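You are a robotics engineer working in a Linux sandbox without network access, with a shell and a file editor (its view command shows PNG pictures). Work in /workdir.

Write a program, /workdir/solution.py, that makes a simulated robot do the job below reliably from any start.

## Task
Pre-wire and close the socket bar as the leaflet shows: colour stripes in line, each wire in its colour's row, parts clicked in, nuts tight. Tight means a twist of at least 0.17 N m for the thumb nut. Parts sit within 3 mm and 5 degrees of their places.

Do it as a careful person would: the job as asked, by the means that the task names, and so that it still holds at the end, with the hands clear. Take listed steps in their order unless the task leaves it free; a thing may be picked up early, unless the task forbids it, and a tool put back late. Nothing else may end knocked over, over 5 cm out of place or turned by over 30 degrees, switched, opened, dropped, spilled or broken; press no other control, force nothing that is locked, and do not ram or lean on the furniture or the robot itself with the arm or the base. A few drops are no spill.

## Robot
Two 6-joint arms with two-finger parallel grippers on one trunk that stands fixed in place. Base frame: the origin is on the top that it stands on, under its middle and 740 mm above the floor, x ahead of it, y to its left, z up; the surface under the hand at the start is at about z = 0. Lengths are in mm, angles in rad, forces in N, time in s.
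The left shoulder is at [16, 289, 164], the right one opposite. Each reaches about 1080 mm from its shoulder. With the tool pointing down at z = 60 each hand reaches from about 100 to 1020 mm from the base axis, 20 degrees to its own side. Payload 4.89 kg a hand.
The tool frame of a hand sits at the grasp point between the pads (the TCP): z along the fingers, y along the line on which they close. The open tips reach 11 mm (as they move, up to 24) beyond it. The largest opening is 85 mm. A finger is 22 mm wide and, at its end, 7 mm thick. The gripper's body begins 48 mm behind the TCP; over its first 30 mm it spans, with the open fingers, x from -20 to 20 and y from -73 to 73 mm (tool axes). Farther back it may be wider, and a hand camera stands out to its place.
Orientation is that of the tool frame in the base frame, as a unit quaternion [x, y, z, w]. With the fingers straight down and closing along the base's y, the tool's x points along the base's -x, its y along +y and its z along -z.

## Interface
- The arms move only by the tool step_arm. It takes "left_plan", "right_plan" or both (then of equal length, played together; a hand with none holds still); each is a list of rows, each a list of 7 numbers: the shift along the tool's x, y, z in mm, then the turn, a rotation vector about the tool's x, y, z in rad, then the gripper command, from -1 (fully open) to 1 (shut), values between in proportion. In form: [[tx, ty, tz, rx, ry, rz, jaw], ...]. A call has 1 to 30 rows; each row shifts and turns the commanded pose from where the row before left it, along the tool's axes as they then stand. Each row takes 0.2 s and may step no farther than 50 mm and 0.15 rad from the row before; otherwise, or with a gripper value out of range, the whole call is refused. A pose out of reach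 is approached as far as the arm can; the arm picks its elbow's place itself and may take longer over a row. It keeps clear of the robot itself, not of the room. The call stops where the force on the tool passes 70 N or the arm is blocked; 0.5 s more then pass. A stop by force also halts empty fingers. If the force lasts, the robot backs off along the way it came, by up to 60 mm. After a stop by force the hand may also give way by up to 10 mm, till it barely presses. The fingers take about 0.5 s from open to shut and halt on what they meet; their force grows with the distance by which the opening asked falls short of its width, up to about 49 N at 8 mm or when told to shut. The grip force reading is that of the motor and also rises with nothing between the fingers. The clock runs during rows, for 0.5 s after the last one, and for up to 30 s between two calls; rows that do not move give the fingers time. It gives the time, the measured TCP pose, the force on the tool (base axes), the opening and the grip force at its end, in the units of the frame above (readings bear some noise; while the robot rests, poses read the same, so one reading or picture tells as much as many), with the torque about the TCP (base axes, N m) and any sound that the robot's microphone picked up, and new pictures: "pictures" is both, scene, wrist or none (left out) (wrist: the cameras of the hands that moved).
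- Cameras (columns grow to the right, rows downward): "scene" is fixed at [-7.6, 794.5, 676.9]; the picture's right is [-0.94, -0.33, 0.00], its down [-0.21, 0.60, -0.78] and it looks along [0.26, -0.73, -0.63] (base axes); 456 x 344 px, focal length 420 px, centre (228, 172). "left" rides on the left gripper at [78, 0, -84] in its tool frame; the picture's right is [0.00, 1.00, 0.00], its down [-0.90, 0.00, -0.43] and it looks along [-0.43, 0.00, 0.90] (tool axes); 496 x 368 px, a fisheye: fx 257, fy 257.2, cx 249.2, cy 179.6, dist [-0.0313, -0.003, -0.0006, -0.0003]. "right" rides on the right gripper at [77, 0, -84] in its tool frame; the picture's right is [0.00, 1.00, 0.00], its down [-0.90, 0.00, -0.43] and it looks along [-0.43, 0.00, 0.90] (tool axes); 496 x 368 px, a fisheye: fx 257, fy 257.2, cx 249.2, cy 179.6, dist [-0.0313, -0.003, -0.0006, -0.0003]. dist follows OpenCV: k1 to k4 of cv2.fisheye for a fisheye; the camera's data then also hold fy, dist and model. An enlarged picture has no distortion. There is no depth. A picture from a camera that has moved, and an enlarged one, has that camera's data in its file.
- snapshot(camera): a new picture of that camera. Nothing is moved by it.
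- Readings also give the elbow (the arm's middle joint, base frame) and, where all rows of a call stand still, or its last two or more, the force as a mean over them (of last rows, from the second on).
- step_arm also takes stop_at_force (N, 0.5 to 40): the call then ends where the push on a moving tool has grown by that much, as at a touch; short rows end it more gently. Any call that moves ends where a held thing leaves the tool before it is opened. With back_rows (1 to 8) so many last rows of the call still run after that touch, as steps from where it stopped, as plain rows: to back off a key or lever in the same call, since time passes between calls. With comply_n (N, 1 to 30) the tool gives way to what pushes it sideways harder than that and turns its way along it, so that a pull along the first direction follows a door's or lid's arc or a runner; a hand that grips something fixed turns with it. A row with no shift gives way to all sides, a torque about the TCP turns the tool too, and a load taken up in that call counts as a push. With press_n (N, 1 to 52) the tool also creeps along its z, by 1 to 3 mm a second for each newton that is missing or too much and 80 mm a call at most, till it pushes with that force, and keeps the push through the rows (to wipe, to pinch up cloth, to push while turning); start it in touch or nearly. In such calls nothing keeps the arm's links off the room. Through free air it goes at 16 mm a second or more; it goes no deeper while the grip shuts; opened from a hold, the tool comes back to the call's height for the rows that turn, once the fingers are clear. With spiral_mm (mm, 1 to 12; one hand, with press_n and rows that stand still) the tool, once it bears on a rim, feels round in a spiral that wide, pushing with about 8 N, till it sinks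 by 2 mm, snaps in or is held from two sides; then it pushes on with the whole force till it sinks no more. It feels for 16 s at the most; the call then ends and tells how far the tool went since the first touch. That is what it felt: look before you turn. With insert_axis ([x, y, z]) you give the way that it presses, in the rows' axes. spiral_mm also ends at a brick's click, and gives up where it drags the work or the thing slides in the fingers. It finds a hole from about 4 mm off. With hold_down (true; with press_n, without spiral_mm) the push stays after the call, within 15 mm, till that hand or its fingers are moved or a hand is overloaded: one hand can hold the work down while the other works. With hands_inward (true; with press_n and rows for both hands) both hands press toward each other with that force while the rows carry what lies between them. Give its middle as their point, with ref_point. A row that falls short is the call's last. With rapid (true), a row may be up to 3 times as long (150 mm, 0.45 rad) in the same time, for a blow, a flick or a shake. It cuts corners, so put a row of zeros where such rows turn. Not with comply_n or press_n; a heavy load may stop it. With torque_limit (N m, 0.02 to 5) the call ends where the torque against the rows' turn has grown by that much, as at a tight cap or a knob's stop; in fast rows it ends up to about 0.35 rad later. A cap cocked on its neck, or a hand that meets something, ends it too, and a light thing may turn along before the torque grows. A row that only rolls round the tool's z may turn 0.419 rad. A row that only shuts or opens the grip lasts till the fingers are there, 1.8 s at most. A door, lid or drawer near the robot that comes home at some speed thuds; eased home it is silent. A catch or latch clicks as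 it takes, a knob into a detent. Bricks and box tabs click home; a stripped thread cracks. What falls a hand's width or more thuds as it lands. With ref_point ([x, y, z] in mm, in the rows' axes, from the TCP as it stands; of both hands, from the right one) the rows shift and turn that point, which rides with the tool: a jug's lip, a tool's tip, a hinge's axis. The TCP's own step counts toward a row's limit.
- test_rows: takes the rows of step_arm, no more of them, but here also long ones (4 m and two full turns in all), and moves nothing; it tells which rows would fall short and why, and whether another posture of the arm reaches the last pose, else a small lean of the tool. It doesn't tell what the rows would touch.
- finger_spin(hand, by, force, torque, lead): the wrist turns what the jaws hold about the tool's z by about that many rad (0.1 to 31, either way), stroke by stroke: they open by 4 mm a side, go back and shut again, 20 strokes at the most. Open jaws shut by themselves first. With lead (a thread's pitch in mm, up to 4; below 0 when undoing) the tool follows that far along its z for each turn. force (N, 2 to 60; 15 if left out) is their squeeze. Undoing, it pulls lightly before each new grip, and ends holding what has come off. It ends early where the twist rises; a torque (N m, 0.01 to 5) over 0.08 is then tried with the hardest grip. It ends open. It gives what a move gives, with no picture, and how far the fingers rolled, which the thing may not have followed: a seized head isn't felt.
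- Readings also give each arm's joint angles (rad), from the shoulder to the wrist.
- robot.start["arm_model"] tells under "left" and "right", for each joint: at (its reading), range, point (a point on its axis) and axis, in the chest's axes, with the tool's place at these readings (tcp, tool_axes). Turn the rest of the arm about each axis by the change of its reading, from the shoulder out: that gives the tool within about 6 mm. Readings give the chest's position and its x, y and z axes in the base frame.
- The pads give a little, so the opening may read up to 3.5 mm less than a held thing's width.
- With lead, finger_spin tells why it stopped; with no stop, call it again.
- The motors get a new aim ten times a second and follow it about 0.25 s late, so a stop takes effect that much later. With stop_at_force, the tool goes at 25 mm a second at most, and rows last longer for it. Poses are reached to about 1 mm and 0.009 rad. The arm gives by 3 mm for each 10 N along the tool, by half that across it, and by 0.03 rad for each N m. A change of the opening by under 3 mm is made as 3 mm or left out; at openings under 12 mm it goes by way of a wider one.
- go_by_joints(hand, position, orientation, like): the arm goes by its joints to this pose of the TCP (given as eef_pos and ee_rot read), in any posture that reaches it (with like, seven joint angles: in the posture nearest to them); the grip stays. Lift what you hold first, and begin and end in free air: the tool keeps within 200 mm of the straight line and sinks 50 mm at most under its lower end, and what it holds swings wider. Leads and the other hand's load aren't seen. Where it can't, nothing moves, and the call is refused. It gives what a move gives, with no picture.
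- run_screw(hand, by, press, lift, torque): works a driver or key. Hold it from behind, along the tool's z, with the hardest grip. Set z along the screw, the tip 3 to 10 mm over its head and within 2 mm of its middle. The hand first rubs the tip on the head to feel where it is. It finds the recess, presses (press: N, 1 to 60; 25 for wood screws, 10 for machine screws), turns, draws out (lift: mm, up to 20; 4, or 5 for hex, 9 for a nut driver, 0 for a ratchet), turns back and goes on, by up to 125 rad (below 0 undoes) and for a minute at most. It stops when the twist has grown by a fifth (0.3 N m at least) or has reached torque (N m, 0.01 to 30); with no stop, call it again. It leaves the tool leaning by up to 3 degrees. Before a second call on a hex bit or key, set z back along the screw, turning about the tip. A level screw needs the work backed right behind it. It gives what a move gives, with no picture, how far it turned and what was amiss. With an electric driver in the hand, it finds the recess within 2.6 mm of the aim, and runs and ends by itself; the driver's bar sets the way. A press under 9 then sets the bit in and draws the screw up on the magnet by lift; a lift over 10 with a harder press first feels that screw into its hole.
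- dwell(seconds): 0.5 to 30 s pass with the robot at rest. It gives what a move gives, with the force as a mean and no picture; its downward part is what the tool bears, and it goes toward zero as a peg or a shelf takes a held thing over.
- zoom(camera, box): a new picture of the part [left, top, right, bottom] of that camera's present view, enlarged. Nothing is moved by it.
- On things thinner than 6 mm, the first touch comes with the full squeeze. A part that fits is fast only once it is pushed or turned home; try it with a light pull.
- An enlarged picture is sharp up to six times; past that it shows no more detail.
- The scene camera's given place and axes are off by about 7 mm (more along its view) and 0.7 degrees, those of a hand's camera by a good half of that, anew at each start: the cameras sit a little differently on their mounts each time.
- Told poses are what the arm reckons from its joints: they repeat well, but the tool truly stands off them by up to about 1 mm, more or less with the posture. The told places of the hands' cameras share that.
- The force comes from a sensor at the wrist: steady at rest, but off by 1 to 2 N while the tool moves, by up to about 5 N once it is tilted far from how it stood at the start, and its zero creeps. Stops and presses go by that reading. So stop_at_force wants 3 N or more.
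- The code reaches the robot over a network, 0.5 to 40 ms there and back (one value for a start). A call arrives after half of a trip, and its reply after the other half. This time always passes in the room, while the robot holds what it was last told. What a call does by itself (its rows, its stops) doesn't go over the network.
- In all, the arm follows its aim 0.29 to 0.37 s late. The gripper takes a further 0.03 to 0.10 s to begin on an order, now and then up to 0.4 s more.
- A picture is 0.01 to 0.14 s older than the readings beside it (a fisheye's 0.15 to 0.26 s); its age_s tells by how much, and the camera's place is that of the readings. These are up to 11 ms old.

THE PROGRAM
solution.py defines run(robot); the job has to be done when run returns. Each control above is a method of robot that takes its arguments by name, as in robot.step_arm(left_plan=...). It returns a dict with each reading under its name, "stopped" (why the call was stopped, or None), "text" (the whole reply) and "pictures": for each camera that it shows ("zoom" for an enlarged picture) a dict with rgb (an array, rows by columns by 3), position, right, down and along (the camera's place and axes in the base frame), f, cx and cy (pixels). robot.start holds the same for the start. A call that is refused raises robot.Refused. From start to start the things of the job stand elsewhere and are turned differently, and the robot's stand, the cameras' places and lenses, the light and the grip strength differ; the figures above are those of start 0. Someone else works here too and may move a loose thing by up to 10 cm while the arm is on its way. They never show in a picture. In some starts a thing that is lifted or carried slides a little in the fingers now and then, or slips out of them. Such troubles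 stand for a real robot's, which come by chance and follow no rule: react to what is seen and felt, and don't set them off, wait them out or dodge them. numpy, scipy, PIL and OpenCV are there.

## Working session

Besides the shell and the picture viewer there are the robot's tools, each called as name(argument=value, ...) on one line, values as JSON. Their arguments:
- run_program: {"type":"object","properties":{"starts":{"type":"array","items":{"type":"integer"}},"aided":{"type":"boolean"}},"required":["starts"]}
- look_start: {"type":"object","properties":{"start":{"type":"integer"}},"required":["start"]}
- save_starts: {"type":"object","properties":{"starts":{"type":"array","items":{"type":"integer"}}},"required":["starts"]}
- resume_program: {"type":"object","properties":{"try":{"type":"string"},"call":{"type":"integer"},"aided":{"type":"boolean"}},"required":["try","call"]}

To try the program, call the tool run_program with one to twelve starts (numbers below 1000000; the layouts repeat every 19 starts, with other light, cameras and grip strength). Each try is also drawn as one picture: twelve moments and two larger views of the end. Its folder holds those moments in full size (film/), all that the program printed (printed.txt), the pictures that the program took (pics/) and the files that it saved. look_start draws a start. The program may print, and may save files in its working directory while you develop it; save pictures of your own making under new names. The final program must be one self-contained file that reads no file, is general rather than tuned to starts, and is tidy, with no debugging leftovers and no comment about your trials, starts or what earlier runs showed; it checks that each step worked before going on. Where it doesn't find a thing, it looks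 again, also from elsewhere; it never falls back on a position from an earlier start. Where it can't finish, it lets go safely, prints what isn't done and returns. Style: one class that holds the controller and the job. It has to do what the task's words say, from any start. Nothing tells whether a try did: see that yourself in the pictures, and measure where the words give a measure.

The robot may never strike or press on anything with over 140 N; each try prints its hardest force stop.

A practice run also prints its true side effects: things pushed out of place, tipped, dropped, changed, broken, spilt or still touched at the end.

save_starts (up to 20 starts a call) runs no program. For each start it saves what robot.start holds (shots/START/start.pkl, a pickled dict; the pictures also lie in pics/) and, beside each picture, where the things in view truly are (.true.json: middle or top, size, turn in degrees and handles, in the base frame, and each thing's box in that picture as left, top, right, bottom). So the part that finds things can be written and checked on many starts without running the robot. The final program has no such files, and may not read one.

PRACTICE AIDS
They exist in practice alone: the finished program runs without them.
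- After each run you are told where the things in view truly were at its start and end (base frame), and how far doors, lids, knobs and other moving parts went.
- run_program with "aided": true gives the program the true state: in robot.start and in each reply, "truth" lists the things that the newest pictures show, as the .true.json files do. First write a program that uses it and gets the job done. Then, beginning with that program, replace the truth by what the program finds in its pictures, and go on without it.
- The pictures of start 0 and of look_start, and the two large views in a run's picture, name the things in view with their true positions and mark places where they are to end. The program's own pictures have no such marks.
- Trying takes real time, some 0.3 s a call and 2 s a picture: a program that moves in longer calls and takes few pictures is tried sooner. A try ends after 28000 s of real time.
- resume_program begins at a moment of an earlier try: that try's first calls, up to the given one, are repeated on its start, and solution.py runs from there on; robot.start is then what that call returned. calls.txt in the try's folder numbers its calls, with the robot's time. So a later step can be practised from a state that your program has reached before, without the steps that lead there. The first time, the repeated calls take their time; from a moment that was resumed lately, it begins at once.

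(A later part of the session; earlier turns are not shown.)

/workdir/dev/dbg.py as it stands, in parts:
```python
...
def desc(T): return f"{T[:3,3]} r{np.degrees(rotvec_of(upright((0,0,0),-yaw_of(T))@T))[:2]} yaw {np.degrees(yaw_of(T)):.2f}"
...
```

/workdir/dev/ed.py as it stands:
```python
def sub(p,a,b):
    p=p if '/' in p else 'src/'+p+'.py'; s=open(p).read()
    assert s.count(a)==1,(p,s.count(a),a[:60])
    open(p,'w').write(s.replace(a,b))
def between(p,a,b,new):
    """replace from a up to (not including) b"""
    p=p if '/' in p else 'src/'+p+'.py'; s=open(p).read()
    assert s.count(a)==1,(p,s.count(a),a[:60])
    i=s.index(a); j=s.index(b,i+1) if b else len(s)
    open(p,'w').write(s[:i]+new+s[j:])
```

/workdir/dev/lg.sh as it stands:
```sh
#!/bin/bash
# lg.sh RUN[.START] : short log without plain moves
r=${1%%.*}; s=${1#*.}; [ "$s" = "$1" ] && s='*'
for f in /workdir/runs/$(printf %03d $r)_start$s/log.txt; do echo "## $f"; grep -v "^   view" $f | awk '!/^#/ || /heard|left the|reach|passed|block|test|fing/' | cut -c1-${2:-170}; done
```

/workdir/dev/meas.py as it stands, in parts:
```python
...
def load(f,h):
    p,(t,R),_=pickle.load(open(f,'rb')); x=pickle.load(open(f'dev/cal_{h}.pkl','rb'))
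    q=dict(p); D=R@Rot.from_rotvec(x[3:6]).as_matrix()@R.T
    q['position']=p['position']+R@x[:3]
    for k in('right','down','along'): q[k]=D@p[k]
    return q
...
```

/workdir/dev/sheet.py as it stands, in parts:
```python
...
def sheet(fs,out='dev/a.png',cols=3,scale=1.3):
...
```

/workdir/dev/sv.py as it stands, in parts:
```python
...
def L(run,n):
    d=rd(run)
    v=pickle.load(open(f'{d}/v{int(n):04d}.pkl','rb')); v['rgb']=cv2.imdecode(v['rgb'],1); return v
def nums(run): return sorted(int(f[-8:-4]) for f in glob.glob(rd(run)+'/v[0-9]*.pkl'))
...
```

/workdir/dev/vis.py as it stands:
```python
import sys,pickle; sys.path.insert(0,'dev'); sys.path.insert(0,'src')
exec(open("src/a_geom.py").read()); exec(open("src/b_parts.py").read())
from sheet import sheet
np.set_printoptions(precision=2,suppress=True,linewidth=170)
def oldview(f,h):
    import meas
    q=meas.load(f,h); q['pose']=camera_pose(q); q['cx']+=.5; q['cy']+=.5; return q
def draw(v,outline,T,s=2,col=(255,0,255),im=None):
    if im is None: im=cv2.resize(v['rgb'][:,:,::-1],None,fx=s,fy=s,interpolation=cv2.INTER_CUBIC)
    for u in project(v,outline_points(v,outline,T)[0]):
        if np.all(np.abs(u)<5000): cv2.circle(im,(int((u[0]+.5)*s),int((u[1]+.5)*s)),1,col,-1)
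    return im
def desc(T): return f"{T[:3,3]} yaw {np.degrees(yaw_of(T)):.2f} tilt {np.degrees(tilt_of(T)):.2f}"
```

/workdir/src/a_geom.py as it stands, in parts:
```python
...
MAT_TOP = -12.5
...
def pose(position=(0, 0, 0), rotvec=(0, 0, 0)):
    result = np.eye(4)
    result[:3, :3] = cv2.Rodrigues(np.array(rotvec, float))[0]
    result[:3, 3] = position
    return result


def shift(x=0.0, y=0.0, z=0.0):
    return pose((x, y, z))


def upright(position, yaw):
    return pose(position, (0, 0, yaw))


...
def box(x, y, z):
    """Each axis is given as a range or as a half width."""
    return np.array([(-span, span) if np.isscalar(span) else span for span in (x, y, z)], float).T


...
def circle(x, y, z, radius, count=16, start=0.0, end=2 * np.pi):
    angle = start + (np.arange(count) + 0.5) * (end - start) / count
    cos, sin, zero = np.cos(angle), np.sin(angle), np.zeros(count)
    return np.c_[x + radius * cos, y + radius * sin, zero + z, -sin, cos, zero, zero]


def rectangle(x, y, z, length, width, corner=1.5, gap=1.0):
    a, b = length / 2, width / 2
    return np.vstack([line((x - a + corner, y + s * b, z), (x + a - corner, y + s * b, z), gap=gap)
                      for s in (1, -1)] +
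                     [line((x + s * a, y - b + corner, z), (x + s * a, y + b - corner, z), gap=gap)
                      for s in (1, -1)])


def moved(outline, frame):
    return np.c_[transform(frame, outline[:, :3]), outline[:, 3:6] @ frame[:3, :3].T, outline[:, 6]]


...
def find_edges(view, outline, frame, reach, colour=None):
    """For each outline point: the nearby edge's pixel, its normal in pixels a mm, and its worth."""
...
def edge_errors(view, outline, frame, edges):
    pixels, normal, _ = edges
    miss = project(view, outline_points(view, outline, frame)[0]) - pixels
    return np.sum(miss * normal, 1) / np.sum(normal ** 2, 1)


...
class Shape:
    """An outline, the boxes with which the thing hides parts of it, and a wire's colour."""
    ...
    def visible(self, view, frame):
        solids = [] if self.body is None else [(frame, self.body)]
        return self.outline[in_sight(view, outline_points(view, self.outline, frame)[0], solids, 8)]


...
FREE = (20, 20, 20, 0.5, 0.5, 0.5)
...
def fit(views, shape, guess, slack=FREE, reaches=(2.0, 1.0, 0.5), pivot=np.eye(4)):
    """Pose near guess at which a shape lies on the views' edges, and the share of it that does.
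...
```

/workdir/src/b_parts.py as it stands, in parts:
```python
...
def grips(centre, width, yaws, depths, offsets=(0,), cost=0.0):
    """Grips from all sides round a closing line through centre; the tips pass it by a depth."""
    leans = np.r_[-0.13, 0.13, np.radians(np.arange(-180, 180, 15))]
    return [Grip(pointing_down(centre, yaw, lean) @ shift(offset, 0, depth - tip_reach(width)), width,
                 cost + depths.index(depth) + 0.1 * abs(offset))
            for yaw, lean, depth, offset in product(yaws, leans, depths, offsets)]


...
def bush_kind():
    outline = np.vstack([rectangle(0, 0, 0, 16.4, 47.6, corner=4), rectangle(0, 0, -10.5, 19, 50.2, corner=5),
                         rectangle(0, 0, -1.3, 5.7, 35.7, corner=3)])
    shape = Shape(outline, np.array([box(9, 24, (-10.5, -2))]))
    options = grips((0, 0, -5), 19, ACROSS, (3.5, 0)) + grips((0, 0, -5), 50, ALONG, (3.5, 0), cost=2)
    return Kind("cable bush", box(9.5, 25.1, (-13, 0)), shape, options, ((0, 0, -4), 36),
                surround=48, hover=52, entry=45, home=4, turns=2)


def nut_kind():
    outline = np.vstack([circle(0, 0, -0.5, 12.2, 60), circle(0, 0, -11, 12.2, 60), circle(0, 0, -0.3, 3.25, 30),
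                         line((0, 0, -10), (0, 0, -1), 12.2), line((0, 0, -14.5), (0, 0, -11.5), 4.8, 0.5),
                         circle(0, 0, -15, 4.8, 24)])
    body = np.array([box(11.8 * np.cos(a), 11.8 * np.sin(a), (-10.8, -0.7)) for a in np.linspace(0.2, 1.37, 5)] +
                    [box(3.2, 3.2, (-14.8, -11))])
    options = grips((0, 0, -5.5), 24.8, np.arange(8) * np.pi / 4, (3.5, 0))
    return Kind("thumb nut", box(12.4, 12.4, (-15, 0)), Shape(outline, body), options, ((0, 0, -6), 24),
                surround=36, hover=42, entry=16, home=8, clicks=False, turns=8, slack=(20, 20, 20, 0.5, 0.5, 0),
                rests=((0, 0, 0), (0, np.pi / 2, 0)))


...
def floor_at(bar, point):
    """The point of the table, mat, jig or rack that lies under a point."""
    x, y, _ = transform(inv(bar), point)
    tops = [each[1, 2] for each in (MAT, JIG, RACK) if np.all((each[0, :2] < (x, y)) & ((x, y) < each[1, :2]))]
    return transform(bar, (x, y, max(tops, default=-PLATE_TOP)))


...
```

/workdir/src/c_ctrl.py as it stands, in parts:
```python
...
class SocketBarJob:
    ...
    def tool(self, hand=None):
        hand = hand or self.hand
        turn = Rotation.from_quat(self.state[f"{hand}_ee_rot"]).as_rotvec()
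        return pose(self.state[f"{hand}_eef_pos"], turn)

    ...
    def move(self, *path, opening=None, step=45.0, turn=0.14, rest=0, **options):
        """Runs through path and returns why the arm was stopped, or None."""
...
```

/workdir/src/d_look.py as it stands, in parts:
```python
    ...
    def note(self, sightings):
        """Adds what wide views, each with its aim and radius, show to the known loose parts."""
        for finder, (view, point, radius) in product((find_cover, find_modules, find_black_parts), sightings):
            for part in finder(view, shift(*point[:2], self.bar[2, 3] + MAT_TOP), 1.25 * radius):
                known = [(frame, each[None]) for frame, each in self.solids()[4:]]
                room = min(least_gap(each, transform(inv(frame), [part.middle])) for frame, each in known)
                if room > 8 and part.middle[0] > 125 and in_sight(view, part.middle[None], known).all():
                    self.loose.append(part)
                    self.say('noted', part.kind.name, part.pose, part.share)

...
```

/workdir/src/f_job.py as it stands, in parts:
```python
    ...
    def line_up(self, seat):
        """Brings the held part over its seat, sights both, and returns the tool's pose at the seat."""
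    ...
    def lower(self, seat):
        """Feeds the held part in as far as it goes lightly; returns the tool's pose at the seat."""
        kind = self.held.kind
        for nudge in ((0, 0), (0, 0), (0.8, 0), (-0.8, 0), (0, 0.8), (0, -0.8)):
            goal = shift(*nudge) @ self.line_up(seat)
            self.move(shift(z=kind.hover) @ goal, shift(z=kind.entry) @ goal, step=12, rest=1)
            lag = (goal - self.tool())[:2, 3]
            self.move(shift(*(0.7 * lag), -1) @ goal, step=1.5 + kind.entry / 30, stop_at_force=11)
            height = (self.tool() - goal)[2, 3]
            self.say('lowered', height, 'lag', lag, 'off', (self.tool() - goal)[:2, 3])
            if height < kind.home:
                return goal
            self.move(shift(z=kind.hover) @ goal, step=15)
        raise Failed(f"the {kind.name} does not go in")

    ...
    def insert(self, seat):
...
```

```bash
cd /workdir && dev/lg.sh 30 170 | grep -v "noted\|SAVED" | awk '!/plan/ || !(p++%2==0)'
```

```text
## /workdir/runs/030_start0/log.txt
   ===== 4 green link
   locate green link [ 280.33 -339.49    7.13] r[-3.25  0.06] yaw 90.17 0.9 d 0.76
   plan green link left stops 0 cost 3.84 w 3.3 lean 0.06 0.0 [-3.5   0.   40.12] [48.   0.   4.9] r[0. 0.] yaw 0.00
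   locate green link [ 279.87 -339.26    7.42] r[-3.32  0.04] yaw 89.87 0.67 d 0.59
   bar [ 0.98  0.33 -0.01] r[0. 0.] yaw 0.15 1.0
   held [-0.01  0.36 -0.06] r[-0.02  0.02] yaw 0.15 0.83
   lowered 0.15 lag [-0.2 -0.6] off [ 0.6 -0.5]
#153 290s step l [298.6, 14.6, 64.3] y-89.7 t0.3 F[-4.1, 4.7, 18.5] o3.6 g44.5   heard: snap
   released -0.83 clicked True
   check [ 0.99  0.07 -0.  ] r[-0.02  0.02] yaw 0.62 0.87
   ===== 5 red link
   locate red link [ 235.18 -339.61    7.28] r[-3.88 -0.01] yaw 90.25 0.93 d 0.89
   plan red link left stops 0 cost 3.88 w 3.3 lean 0.07 0.0 [-3.5   0.   40.12] [ 0.  15.   4.9] r[0. 0.] yaw 0.00
   locate red link [ 235.29 -339.62    7.19] r[-4.   -0.02] yaw 90.29 0.9 d 0.14
   bar [-0.01 -0.01 -0.01] r[0. 0.] yaw -0.04 1.0
   held [ 0.07  0.28 -0.1 ] r[-0.03  0.02] yaw 0.14 0.9
   lowered -0.57 lag [-0.21 -0.4 ] off [0.51 0.4 ]
#173 318s step l [283.6, -33.5, 63.1] y-89.8 t0.3 F[-3.9, 3.9, 18.8] o3.6 g44.5   heard: snap
   released -1.77 clicked True
   check [ 1.09 -0.31  0.01] r[-0.84 -0.01] yaw 0.69 0.86
   ===== 6 blue link
   locate blue link [ 325.23 -339.64    7.43] r[-3.83  0.06] yaw 90.21 0.95 d 0.93
   plan blue link left stops 0 cost 3.8 w 3.3 lean 0.07 0.0 [-3.5   0.   40.12] [-48.  -15.    4.9] r[0. 0.] yaw 0.00
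   locate blue link [ 325.15 -339.61    7.48] r[-3.74  0.11] yaw 90.28 0.9 d 0.1
   bar [ 0.54  0.37 -0.01] r[0. 0.] yaw 0.05 0.88
   held [0.35 0.43 0.1 ] r[ 0.02 -0.  ] yaw 0.11 0.76
   lowered -0.26 lag [-0.17 -0.81] off [0.47 0.11]
#193 346s step l [313.5, -80.7, 62.9] y-89.8 t0.2 F[-2.2, 3.0, 16.3] o3.6 g44.3   heard: snap
   released -1.37 clicked True
   check [0.45 0.19 0.01] r[0.59 0.01] yaw 0.09 0.86
   ===== 7 green link
   locate green link [ 280.9  -285.22    7.46] r[-4.02  0.09] yaw 90.85 0.87 d 0.53
   plan green link left stops 0 cost 1.69 w 27.3 lean 0.07 0.0 [-0.    0.   39.81] [0.  0.  4.9] r[0. 0.] yaw 0.00
   locate green link [ 280.44 -285.43    7.11] r[-3.09  0.06] yaw 90.50 0.86 d 0.61
   bar [ 0.33  0.41 -0.01] r[0. 0.] yaw -0.05 0.99
   held [0.11 0.35 0.02] r[0.02 0.03] yaw -0.11 0.87
   lowered -0.7 lag [-0.27 -1.37] off [0.97 0.37]
#213 373s step l [298.4, -29.3, 62.3] y-0.2 t0.3 F[-2.3, 1.8, 17.6] o27.6 g48.6   heard: snap
   released -1.81 clicked True
   check [-0.07  0.06 -0.07] r[ 0.05 -0.  ] yaw -0.51 0.91
   ===== 8 red link
   locate red link [ 235.12 -284.85    7.47] r[-2.  0.] yaw 90.38 0.84 d 1.26
   plan red link left stops 0 cost 1.53 w 27.3 lean 0.03 0.0 [-0.    0.   39.81] [-48.   15.    4.9] r[0. 0.] yaw 0.00
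   locate red link [ 235.08 -285.23    7.16] r[-1.96 -0.01] yaw 90.21 0.9 d 0.49
   bar [ 0.46 -0.07 -0.01] r[0. 0.] yaw 0.25 0.92
   held [0.25 0.4  0.11] r[ 0.   -0.03] yaw -0.12 0.89
   lowered -1.1 lag [-0.62 -1.07] off [0.22 0.27]
#233 400s step l [284.2, -76.9, 62.8] y0.2 t0.3 F[-2.8, 4.3, 17.1] o27.6 g48.5   heard: snap
   released -1.9 clicked True
   check [ 0.03  0.34 -0.05] r[0.09 0.01] yaw 0.16 0.95
   ===== 9 blue link
   locate blue link [ 324.86 -284.6     7.68] r[-4.21  0.02] yaw 90.17 0.87 d 1.72
   plan blue link left stops 0 cost 0.54 w 27.3 lean 0.07 0.0 [-0.    0.   39.81] [ 48.  -15.    4.9] r[0. 0.] yaw 0.00
   locate blue link [ 324.82 -284.98    7.64] r[-4.07  0.02] yaw 90.13 0.92 d 0.38
   bar [ 0.1  -0.32 -0.01] r[0. 0.] yaw -0.15 0.91
   held [0.27 0.45 0.28] r[ 0. -0.] yaw -0.04 0.64
   lowered -0.54 lag [-0.22 -1.64] off [0.52 0.14]
#253 428s step l [313.9, 19.5, 63.3] y0.2 t0.3 F[-3.4, 1.7, 20.1] o27.6 g48.5   heard: snap
   released -1.24 clicked True
   check [-0.05 -0.    0.06] r[0.28 0.01] yaw 0.01 0.87
   ===== 10 green link
   locate green link [ 279.89 -230.01    7.89] r[-5.36  0.02] yaw 89.91 0.93 d 2.37
   plan green link left stops 0 cost 1.81 w 27.3 lean 0.09 0.0 [-0.    0.   39.81] [-48.    0.    4.9] r[0. 0.] yaw 0.00
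   locate green link [ 279.93 -230.79    7.14] r[-5.45  0.02] yaw 89.93 0.92 d 1.08
   bar [ 0.63  0.32 -0.01] r[0. 0.] yaw 0.01 0.92
   held [0.2  0.49 0.01] r[-0.    0.03] yaw -0.03 0.89
   lowered -0.7 lag [-0.51 -1.51] off [ 0.81 -0.09]
#273 456s step l [299.3, -76.3, 61.5] y-0.2 t0.1 F[-3.5, 3.0, 21.6] o27.6 g48.8   heard: snap
   released -1.6 clicked True
   check [-0.08 -0.02 -0.05] r[ 0.13 -0.01] yaw -0.17 0.93
   ===== 11 red link
   locate red link [ 235.13 -229.86    7.8 ] r[-6.02  0.01] yaw 90.04 0.87 d 2.24
   plan red link left stops 0 cost 1.86 w 27.3 lean 0.11 0.0 [-0.    0.   39.81] [48.  15.   4.9] r[0. 0.] yaw 0.00
   locate red link [ 235.06 -230.39    7.45] r[-5.95  0.  ] yaw 90.05 0.92 d 0.64
   bar [ 0.18 -0.69 -0.01] r[0. 0.] yaw -0.17 1.0
   held [0.38 0.49 0.35] r[ 0. -0.] yaw -0.05 0.85
#292 482s step l [283.6, 20.1, 60.7] y0.0 t0.6 F[-0.7, 0.5, 1.0] o27.6 g48.7 {'stop_at_force': 11} stopped in row 7 (left hand): the force on the tool changed by as much 
   lowered -1.42 lag [-0.6  -1.38] off [0.3  0.48]
   released -1.42 clicked True
   check [0.36 0.52 0.05] r[0.36 0.01] yaw 0.09 0.86
   ===== 12 blue link
   locate blue link [ 324.36 -229.6     7.96] r[-4.15 -0.05] yaw 89.98 0.88 d 2.83
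   plan blue link left stops 0 cost 1.69 w 27.3 lean 0.07 0.0 [-0.    0.   39.81] [  0.  -15.    4.9] r[0. 0.] yaw 0.00
   locate blue link [ 324.4  -229.99    7.61] r[-4.28 -0.05] yaw 89.91 0.93 d 0.53
   bar [ 0.21  0.37 -0.01] r[0. 0.] yaw -0.05 1.0
   held [0.19 0.49 0.22] r[-0.02 -0.  ] yaw -0.01 0.71
   lowered -0.01 lag [-0.19 -0.25] off [0.39 0.45]
#312 508s step l [313.3, -27.5, 65.3] y-0.2 t0.8 F[-2.7, 4.5, 15.3] o27.6 g48.3   heard: snap
   released -1.2 clicked True
   check [0.58 0.36 0.04] r[0.3 0. ] yaw 0.18 0.93
   ===== 13 green tail
   locate green tail [ 279.39 -380.74    7.11] r[-3.56  5.27] yaw 89.69 0.97 d 2.46
   plan green tail left stops 0 cost 0.6 w 3.3 lean 0.11 0.0 [ 0.    0.   68.82] [84.   0.   4.9] r[0. 0.] yaw 0.00
   locate green tail [ 279.96 -380.28    7.09] r[-5.9  3.3] yaw 89.85 0.94 d 0.73
   bar [-0.12 -0.55 -0.  ] r[0. 0.] yaw 0.03 0.8
   held [-0.06  0.22 -0.01] r[-0.09 -0.01] yaw -0.00 0.93
   lowered -0.86 lag [-0.59 -0.96] off [0.39 0.36]
#332 548s step l [298.3, 57.4, 93.6] y-45.2 t0.3 F[-1.7, 0.9, 16.5] o3.6 g43.7   heard: snap
   released -1.76 clicked True
   check [ 1.3   0.71 -0.01] r[-0.41  0.52] yaw -0.00 0.87
   ===== 14 red tail
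   locate red tail [ 236.7  -380.1     7.07] r[-6.92  3.85] yaw 89.75 0.9 d 2.14
   plan red tail left stops 0 cost 0.8 w 3.3 lean 0.14 0.0 [ 0.   -0.   68.82] [84.  15.   4.9] r[0. 0.] yaw 90.00
   locate red tail [ 234.72 -379.98    6.87] r[-5.74  3.81] yaw 89.76 0.93 d 1.99
   bar [ 0.19  0.31 -0.  ] r[0. 0.] yaw -0.07 0.8
   held [-0.18  0.37 -0.14] r[-0.1  -0.05] yaw -0.01 0.91
   lowered -0.66 lag [-0.26 -2.03] off [0.06 0.83]
#352 585s step l [281.9, 57.2, 93.1] y-0.1 t0.5 F[-2.3, 0.7, 18.0] o3.6 g44.1   heard: snap
   released -1.68 clicked True
   check [-0.32 -0.45  0.03] r[0.12 8.15] yaw 0.01 0.95
   ===== 15 blue tail
   locate blue tail [ 325.27 -379.83    7.32] r[-6.68  2.85] yaw 89.85 0.95 d 2.61
   plan blue tail left stops 0 cost 0.73 w 3.3 lean 0.13 0.0 [ 0.    0.   68.82] [ 84.  -15.    4.9] r[0. 0.] yaw 45.00
   locate blue tail [ 324.58 -380.25    7.25] r[-5.36  3.79] yaw 89.75 0.96 d 0.81
   bar [ 0.11 -0.09 -0.  ] r[0. 0.] yaw -0.04 0.85
   held [-0.68  0.51 -0.36] r[-0.11 -0.17] yaw -0.01 0.59
   lowered 6.72 lag [-0.2  -2.51] off [0.5  1.11]
   bar [ 0.3   0.08 -0.  ] r[0. 0.] yaw 0.01 0.86
   held [0.29 0.44 0.11] r[-0.1   0.07] yaw -0.01 0.66
   lowered -0.29 lag [ 0.19 -0.31] off [-0.49  0.31]
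#378 632s step l [312.2, 56.7, 92.6] y-0.3 t0.2 F[-4.7, 1.9, 14.2] o3.6 g43.4   heard: snap
   released -1.29 clicked True
   check [ 2.58  2.21 -0.03] r[-1.3   1.27] yaw -0.01 0.64
   ===== 16 back cover
   locate back cover [468.47  20.75  49.01] r[0. 0.] yaw 93.31 0.91 d 2.04
   plan back cover left stops 0 cost 0.18 w 58 lean 0.0 0.0 [22.   -0.   -4.76] [ 0.  0. 41.] r[0. 0.] yaw 0.00
   locate back cover [468.63  20.74  48.5 ] r[0. 0.] yaw 93.30 0.96 d 0.54
   bar [ 0.58 -1.3  -0.  ] r[0. 0.] yaw 0.18 0.7
   held [0.07 0.27 0.28] r[ 0.01 -0.14] yaw -0.07 0.85
   lowered -0.76 lag [ 0.18 -1.03] off [ 0.22 -1.07]
   released -0.7 clicked False
   check [-1.27  0.1  -1.53] r[0. 0.] yaw -0.03 0.89
   ===== 17 cable bush
   locate cable bush [378.99 166.22  38.82] r[-5.2  12.77] yaw 160.32 0.95 d 19.41
   plan cable bush left stops 0 cost 2.38 w 19 lean 0.24 0.0 [-0.   0.  15.4] [84.   0.  51.6] r[0. 0.] yaw 0.00
   locate cable bush [384.89 166.26  25.21] r[ 7.78 15.36] yaw 160.46 0.71 d 14.83
   bar [-0.71  0.32 -0.  ] r[0. 0.] yaw 0.28 0.61
   held [0.01 0.12 0.08] r[0. 0.] yaw -0.19 0.62
#416 687s step l [299.7, 57.4, 97.5] y0.0 t0.4 F[0.2, 2.4, 3.4] o10.0 g49.6 {'stop_at_force': 11} stopped in row 15 (left hand): the force on the tool changed by as much 
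   lowered 9.11 lag [-0.6  -0.03] off [0.8  0.83]
#417 688s step l [299.0, 56.0, 139.9] y0.0 t0.4 F[0.4, -0.1, -0.5] o10.0 g48.9  stopped in row 3 (left hand): the held thing left the tool; the commanded pose is now the 
   RETRY the cable bush slipped out of the fingers
   STOPPED no cable bush is in sight
```

```bash
cd /workdir && python3 - <<'EOP'
import sys; sys.path.insert(0,'dev')
from sv import *
print([n for n in nums(30) if n>330])
EOP
python3 dev/sv.py 30 4 0.7 336-337 348-349 356 368-369 372-374 382 385-416; sed -n '/===== 17/,$p' runs/030_start0/log.txt | cut -c1-150 | head -32
```

```text
[336, 339, 342, 348, 349, 356, 359, 362, 368, 369, 374, 375, 382, 385, 388, 394, 395, 401, 404, 407, 413, 414, 421, 423, 425, 427, 429, 433, 435, 437, 439, 441]
   ===== 17 cable bush
   plan cable bush left stops 0 cost 1.18 w 19 lean 0.0 0.0 [-0.   0.  15.4] [84.   0.  51.6] r[0. 0.] yaw 0.00
#403 668s step l [385.8, 164.0, 138.8] y-6.4 t0.2 F[0.1, 0.6, -1.1] o69.2 g0.1  
   view 404
   locate cable bush [378.99 166.22  38.82] r[-5.2  12.77] yaw 160.32 0.95 d 19.41
   plan cable bush left stops 0 cost 2.38 w 19 lean 0.24 0.0 [-0.   0.  15.4] [84.   0.  51.6] r[0. 0.] yaw 0.00
#406 672s step l [376.2, 165.6, 109.6] y70.1 t14.2 F[0.7, 1.0, -0.3] o30.0 g0.0  
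   view 407
   locate cable bush [384.89 166.26  25.21] r[ 7.78 15.36] yaw 160.46 0.71 d 14.83
#408 674s step l [382.5, 168.7, 70.8] y70.2 t17.2 F[0.2, -1.1, 0.1] o30.0 g0.1  
#409 676s step l [383.1, 169.3, 40.4] y70.2 t17.3 F[0.8, 0.2, -0.4] o30.0 g0.1 {'stop_at_force': 10} 
#410 677s step l [383.0, 169.3, 40.4] y70.2 t17.3 F[0.4, 0.2, -0.1] o19.6 g48.9  
#411 678s step l [382.8, 169.3, 55.4] y70.2 t17.3 F[0.6, 0.0, -1.1] o19.6 g49.1  
#412 682s step l [299.3, 57.7, 140.5] y-0.0 t0.3 F[-0.2, 0.1, -0.9] o19.6 g48.9  
   view 413
   bar [-0.71  0.32 -0.  ] r[0. 0.] yaw 0.28 0.61
   view 414
   held [0.01 0.12 0.08] r[0. 0.] yaw -0.19 0.62
#415 684s step l [299.5, 56.6, 133.7] y-0.0 t0.3 F[0.1, -0.7, -0.9] o19.6 g48.8  
#416 687s step l [299.7, 57.4, 97.5] y0.0 t0.4 F[0.2, 2.4, 3.4] o10.0 g49.6 {'stop_at_force': 11} stopped in row 15 (left hand): the force on the tool
   lowered 9.11 lag [-0.6  -0.03] off [0.8  0.83]
#417 688s step l [299.0, 56.0, 139.9] y0.0 t0.4 F[0.4, -0.1, -0.5] o10.0 g48.9  stopped in row 3 (left hand): the held thing left the tool; the comman
   RETRY the cable bush slipped out of the fingers
#418 689s step l [299.0, 56.0, 140.0] y0.0 t0.4 F[0.4, -0.2, -0.8] o21.2 g0.1  
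#419 690s step l [298.5, 56.1, 199.8] y0.0 t0.4 F[0.0, -0.2, -1.6] o21.2 g0.0  
#420 695s step l [375.0, 384.4, 343.7] y18.4 t11.6 F[-0.1, -0.1, -0.6] o21.2 g0.0  
   view 421
#422 698s step l [377.0, 216.4, 343.4] y-11.8 t11.2 F[-0.1, 0.3, -0.5] o21.2 g0.1  
   view 423
#424 700s step l [373.1, 32.6, 343.8] y-35.3 t11.3 F[0.0, -0.1, -0.6] o21.2 g0.2  
   view 425
#426 703s step l [368.2, -143.7, 343.6] y-49.2 t11.4 F[0.4, 1.1, -1.1] o21.2 g0.1  
```

View /workdir/dev/a.png

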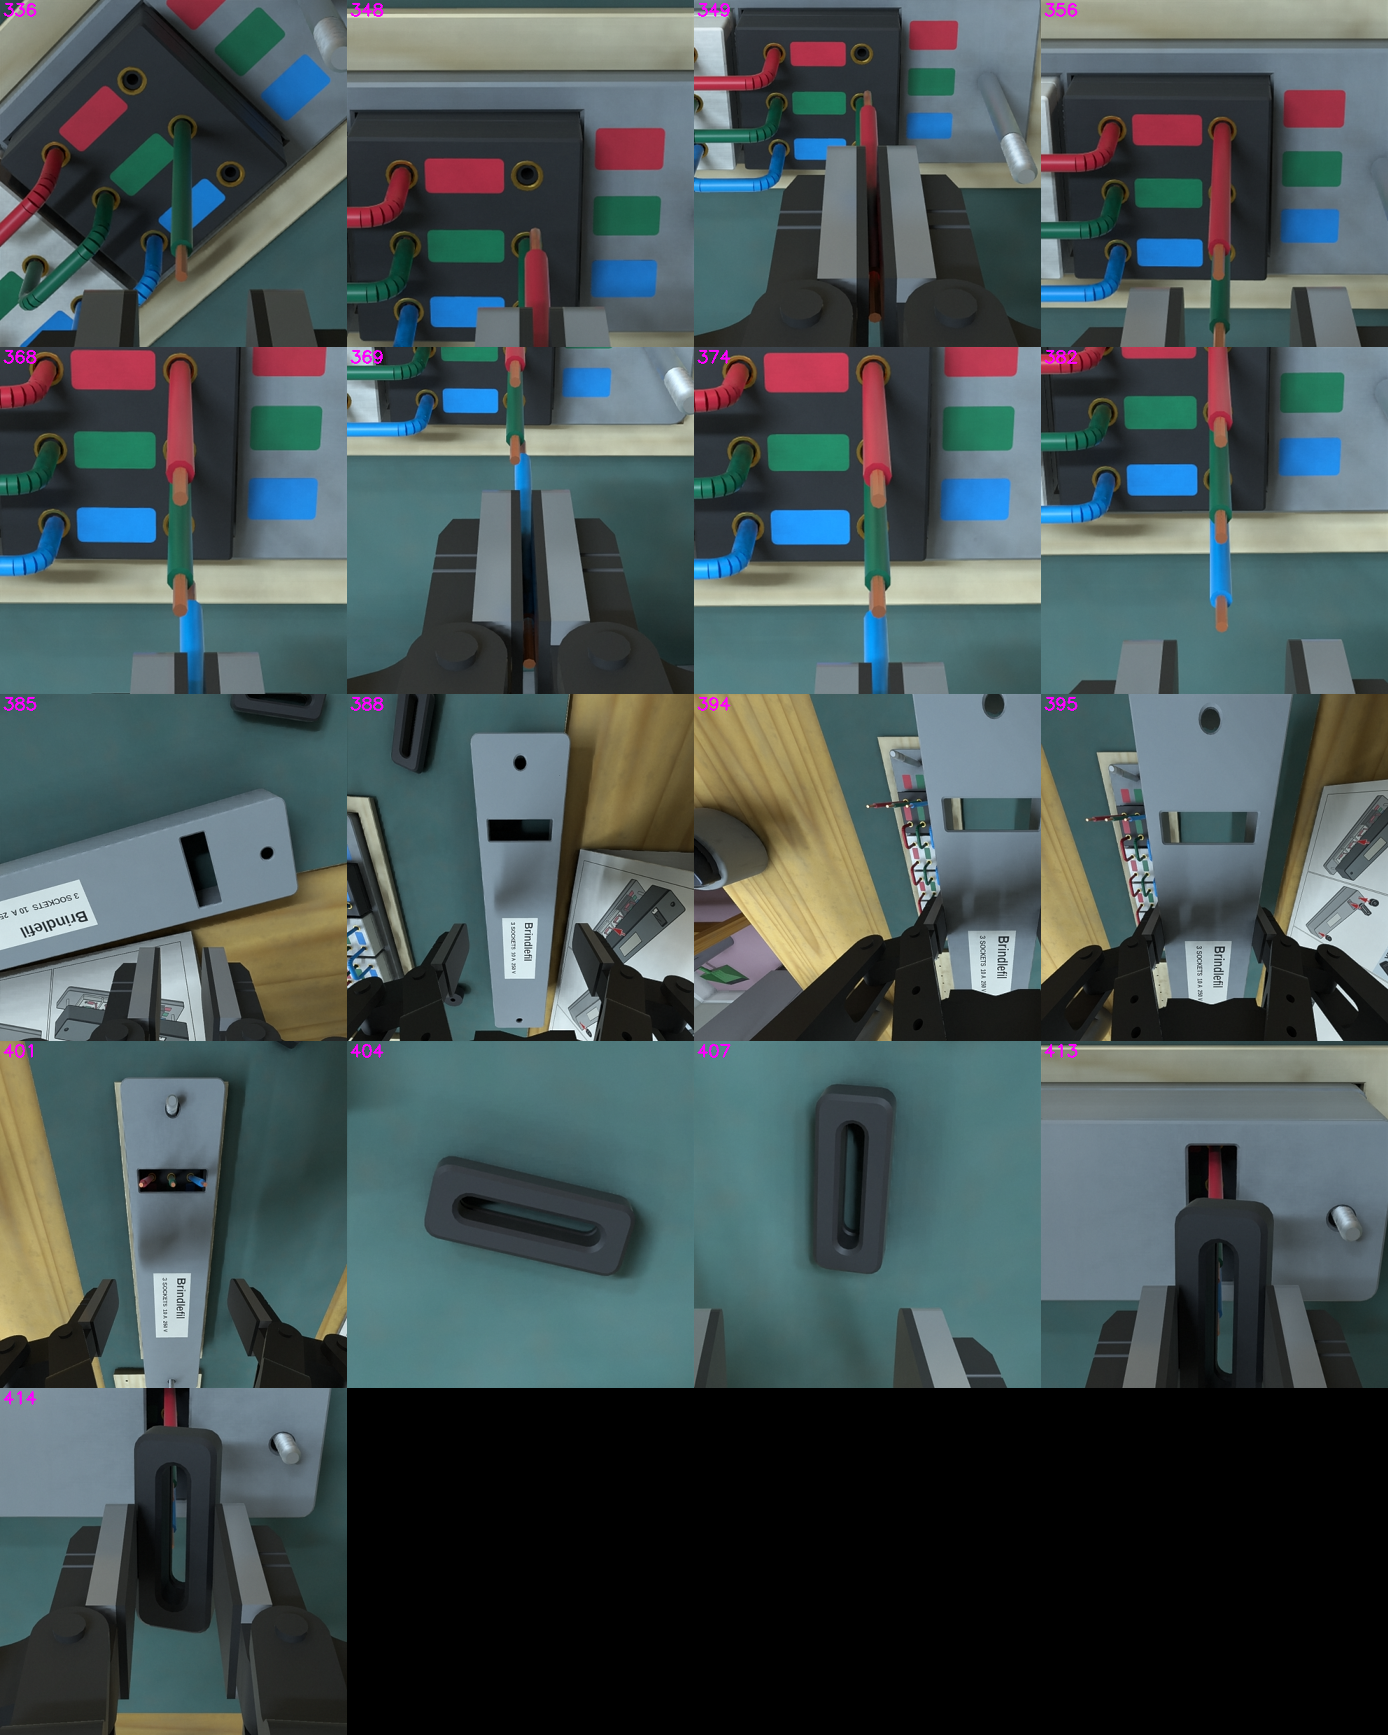

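```bash
cd /workdir && python3 - <<'EOP'
import json,glob
seen={}
for f in sorted(glob.glob('shots/*/pics/*.true.json')):
    for t in json.load(open(f))['things']:
        if t['name'] in('cable bush','thumb nut'): seen.setdefault(t['name'],[]).append((f.split('/')[1],t['centre'],t['size'],t['tilt'],t['foot_top_z']))
for k,v in seen.items():
    print(k,len(v)); 
    for a in v[:4]: print('  ',a)
    print({(tuple(a[2]),a[3],tuple(a[4])) for a in v})
import sys; sys.path.insert(0,'dev')
from sv import *
ims=[]
for n in (404,407):
    v=L(30,n); v['rgb']=np.clip((v['rgb'].astype(float)-15)*3,0,255).astype(np.uint8)
    ims.append(cv2.resize(v['rgb'][:,:,::-1],None,fx=1.5,fy=1.5,interpolation=cv2.INTER_CUBIC))
sheet(ims,cols=2,scale=1)
EOP
```

```text
cable bush 12
   ('103', [360.0, 225.0, 15.0], [19.0, 50.0, 13.0], 0, [8.0, 21.0])
   ('103', [360.0, 225.0, 15.0], [19.0, 50.0, 13.0], 0, [8.0, 21.0])
   ('103', [360.0, 225.0, 15.0], [19.0, 50.0, 13.0], 0, [8.0, 21.0])
   ('119', [386.0, 318.0, 15.0], [19.0, 50.0, 13.0], 0, [8.0, 21.0])
{((19.0, 50.0, 13.0), 0, (8.0, 21.0))}
thumb nut 24
   ('103', [313.0, -84.0, 16.0], [25.0, 25.0, 15.0], 0, [8.0, 23.0])
   ('103', [408.0, -208.0, 16.0], [25.0, 25.0, 15.0], 0, [8.0, 23.0])
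   ('103', [313.0, -84.0, 16.0], [25.0, 25.0, 15.0], 0, [8.0, 23.0])
   ('103', [408.0, -208.0, 16.0], [25.0, 25.0, 15.0], 0, [8.0, 23.0])
{((25.0, 25.0, 15.0), 0, (8.0, 23.0))}
```

View /workdir/dev/a.png

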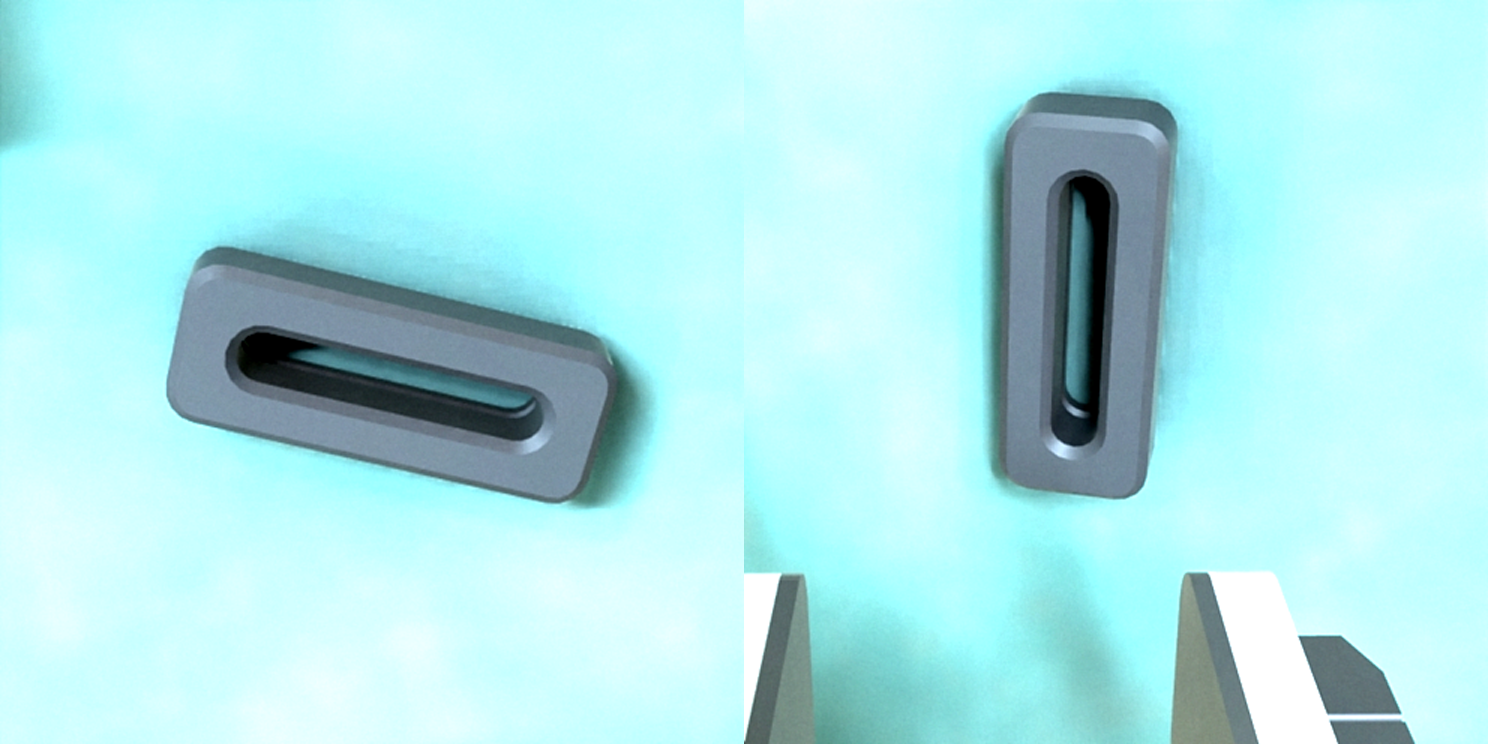

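```bash
cd /workdir && PYTHONPATH=dev python3 - <<'EOP'
from ed import *
sub('a_geom',"def moved(",'''def rounded(z, length, width, radius):
    """A rectangle round the z axis whose corners are arcs."""
    arcs = [circle(x * (length / 2 - radius), y * (width / 2 - radius), z, radius, 6,
                   i * np.pi / 2, (i + 1) * np.pi / 2)
            for i, (x, y) in enumerate(((1, 1), (-1, 1), (-1, -1), (1, -1)))]
    return np.vstack([rectangle(0, 0, z, length, width, radius - 0.1), *arcs])


def moved(''')
EOP
cat > dev/y.py <<'EOP'
import sys; sys.path.insert(0,'dev')
from sv import *
V=[L(30,n) for n in (404,407)]
def mk(p):
    w,l,r,zb,sw,sl=p
    return Shape(np.vstack([rounded(-1.3,w,l,r),rounded(zb,w,l,r),rounded(-1.3,sw,sl,sw/2)]),np.array([box(w/2-.1,l/2-r/2,(zb+.2,-1.5)),box(w/2-r/2,l/2-.1,(zb+.2,-1.5))]))
p=np.array([19,50.2,4.5,-10.5,5.7,35.7])
g=upright((385.5,164,21),np.radians(159.5))
T,s=fit(V,mk(p),g,(5,5,1,0,0,.2),(3,2,1,.6)); print(desc(T),s)
def score(p,T):
    sh=mk(p); e=[]
    for v in V:
        o=sh.visible(v,T); E=find_edges(v,o,T,.6); e+=list(np.where(E[2]>0,np.minimum(np.abs(edge_errors(v,o,T,E)),.4),.4))
    return np.mean(e)
for it in range(3):
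    for i in range(6):
        c=[(score(p+d*np.eye(6)[i],T),d) for d in np.arange(-.8,.81,.1)]; p[i]+=min(c)[1]
    T,s=fit(V,mk(p),T,(5,5,1,0,0,.2),(1,.6)); print(p,desc(T),s,score(p,T))
for v in V:
    F,s=fit([v],mk(p),g,FREE,(3,2,1,.6)); print('free',desc(F),s)
F,s=fit(V,mk(p),g,FREE,(3,2,1,.6)); print('free2',desc(F),s)
ims=[]
for v in V:
    q=dict(v); q['rgb']=np.clip((v['rgb'].astype(float)-15)*2,0,255).astype(np.uint8); ims.append(draw(q,mk(p).visible(v,T),T,s=1.5))
sheet(ims,cols=2,scale=1)
EOP
python3 dev/y.py
```

```text
[385.28 164.56  21.2 ] yaw 159.88 tilt 0.00 0.8330206378986866
[19.  49.7  4.3 -9.7  5.9 35.5] [385.26 164.59  21.28] yaw 159.89 tilt 0.00 0.9584120982986768 0.09962919899352662
[19.  49.7  4.2 -8.9  5.9 35.3] [385.15 164.42  21.45] yaw 159.88 tilt 0.00 0.9149338374291115 0.08888412088402006
[19.  50.   4.5 -8.7  5.9 35.5] [385.14 164.41  21.44] yaw 159.89 tilt 0.00 0.9243856332703214 0.08022006854300609
free [385.3  164.77  21.47] yaw 159.61 tilt 0.87 0.9888475836431226
free [385.4  164.94  19.9 ] yaw 159.98 tilt 4.78 0.9372693726937269
free2 [385.15 164.41  21.44] yaw 159.87 tilt 0.15 0.8998109640831758
```

View /workdir/dev/a.png

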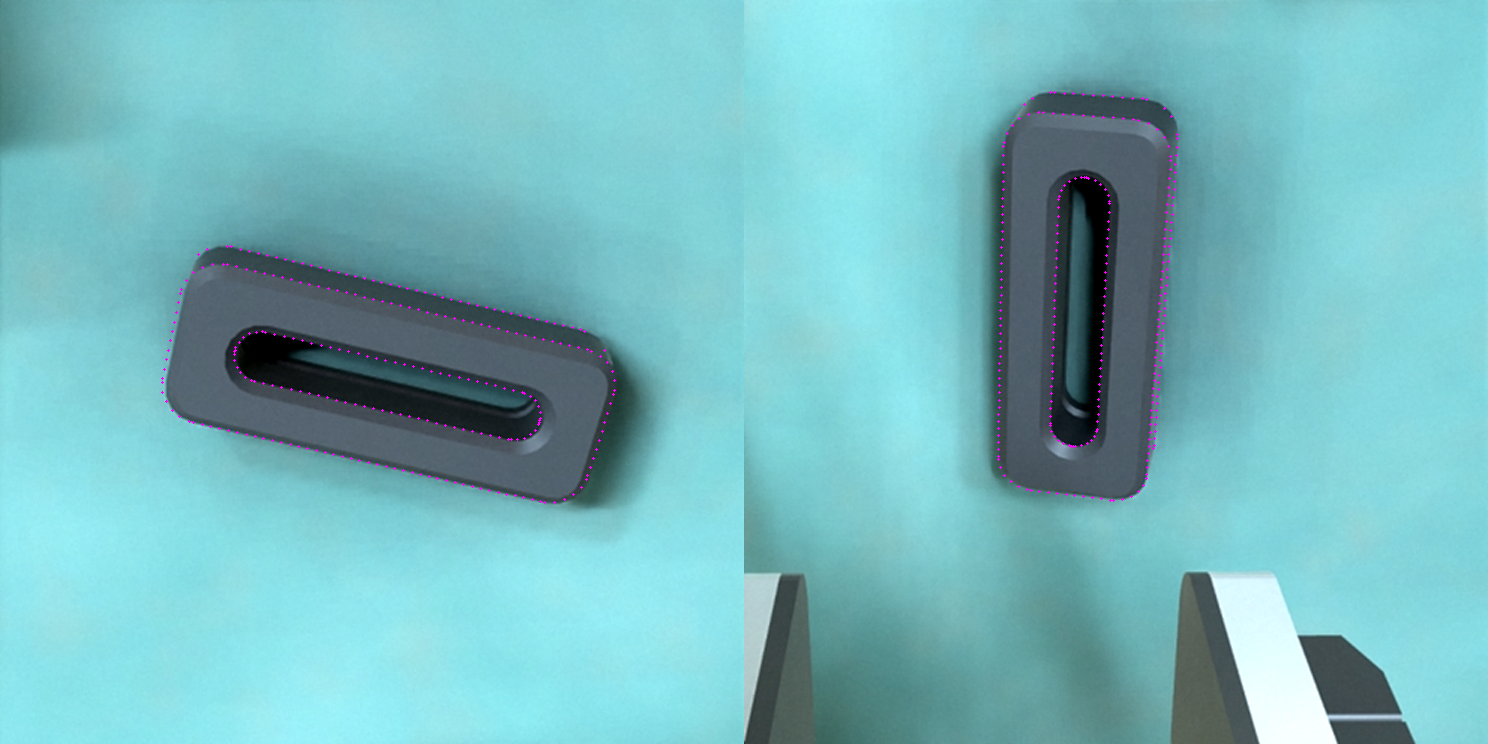

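```bash
cd /workdir && PYTHONPATH=dev python3 - <<'EOP'
from ed import *
between('b_parts',"    outline = np.vstack([rectangle(0, 0, 0, 16.4","    options = grips((0, 0, -5), 19",'''    outline = np.vstack([rounded(-1.3, 19, 49.6, 4.4), rounded(-9, 19, 49.6, 4.4), rounded(-1.3, 5.9, 35.5, 2.95)])
    shape = Shape(outline, np.array([box(9.4, 22.5, (-8.8, -1.5)), box(7.3, 24.7, (-8.8, -1.5))]))
''')
sub('b_parts',"home=4, turns=2)","home=4, turns=2, slack=(20, 20, 2, 0.1, 0.1, 0.5))")
sub('b_parts',"slack=(20, 20, 20, 0.5, 0.5, 0),","slack=(5, 5, 2, 0.1, 0.1, 0),")
sub('d_look',"""                known = [(frame, each[None]) for""","""                ray = part.pose[:3, 3] - view["pose"][:3, 3]
                drop = min(0, floor_at(self.bar, part.middle)[2] - self.bar[2, 3] - MAT_TOP)
                part.pose = shift(*(ray * drop / ray[2])) @ part.pose
                known = [(frame, each[None]) for""")
between('f_job',"            goal = shift(*nudge) @ self.line_up(seat)","            height = (self.tool() - goal)",'''            goal = shift(*nudge) @ self.line_up(seat)
            lag = lag0 = 0.7 * (self.aim[self.hand] - self.tool())[:2, 3]
            self.move(shift(*lag, kind.hover) @ goal, shift(*lag, kind.entry) @ goal, step=12, rest=1)
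            lag = lag + 0.7 * (goal - self.tool())[:2, 3]
            self.move(shift(*lag, -1) @ goal, step=1.5 + kind.entry / 30, stop_at_force=11)
''')
sub('f_job',"'lag', lag, 'off'","'lag', lag0, lag - lag0, 'off'")
EOP
./mk res 30 401
```

```text
built
```

resume_program(try="030_start0", call=401)

```text
start 0: the program ran to its end; ended at 1002 s after 118 calls; force stops 0; side effects: none; picture: runs/031_start0/film.png
truly, at the start (base frame, mm): back cover middle [469.0, 19.0, 28.0], turned -87.0 degrees; switch module middle [216.0, 264.0, 21.0], turned 23.0 degrees; socket module middle [199.0, 77.0, 21.0], turned 88.0 degrees; socket module middle [324.0, 246.0, 21.0], turned -41.0 degrees; socket module middle [206.0, 388.0, 13.0], turned -147.0 degrees; green link wire middle [280.0, -232.0, 24.0], turned -90.0 degrees; green link wire middle [280.0, -286.0, 24.0], turned -90.0 degrees; green link wire middle [280.0, -340.0, 24.0], turned -90.0 degrees; blue link wire middle [325.0, -232.0, 24.0], turned -90.0 degrees; blue link wire middle [325.0, -286.0, 24.0], turned -90.0 degrees; blue link wire middle [325.0, -340.0, 24.0], turned -90.0 degrees; red link wire middle [235.0, -232.0, 24.0], turned -90.0 degrees; red link wire middle [235.0, -286.0, 24.0], turned -90.0 degrees; red link wire middle [235.0, -340.0, 24.0], turned -90.0 degrees; red tail wire middle [233.0, -380.0, 45.0], turned -90.0 degrees; green tail wire middle [278.0, -380.0, 45.0], turned -90.0 degrees
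truly, at the end (base frame, mm): back cover middle [300.0, -29.0, 41.0], turned -90.0 degrees; switch module middle [299.0, 44.0, 22.0], turned -91.0 degrees; socket module middle [299.0, -100.0, 22.0], turned -90.0 degrees; socket module middle [299.0, -52.0, 22.0], turned -90.0 degrees; socket module middle [299.0, -4.0, 22.0], turned -90.0 degrees; cable bush middle [300.0, 55.0, 66.0], turned 90.0 degrees; thumb nut middle [395.0, 213.0, 16.0], turned -109.0 degrees; thumb nut middle [299.0, -150.0, 69.0], turned 67.0 degrees
Stopped: the thumb nut does not go in. Not fitted: thumb nut
```

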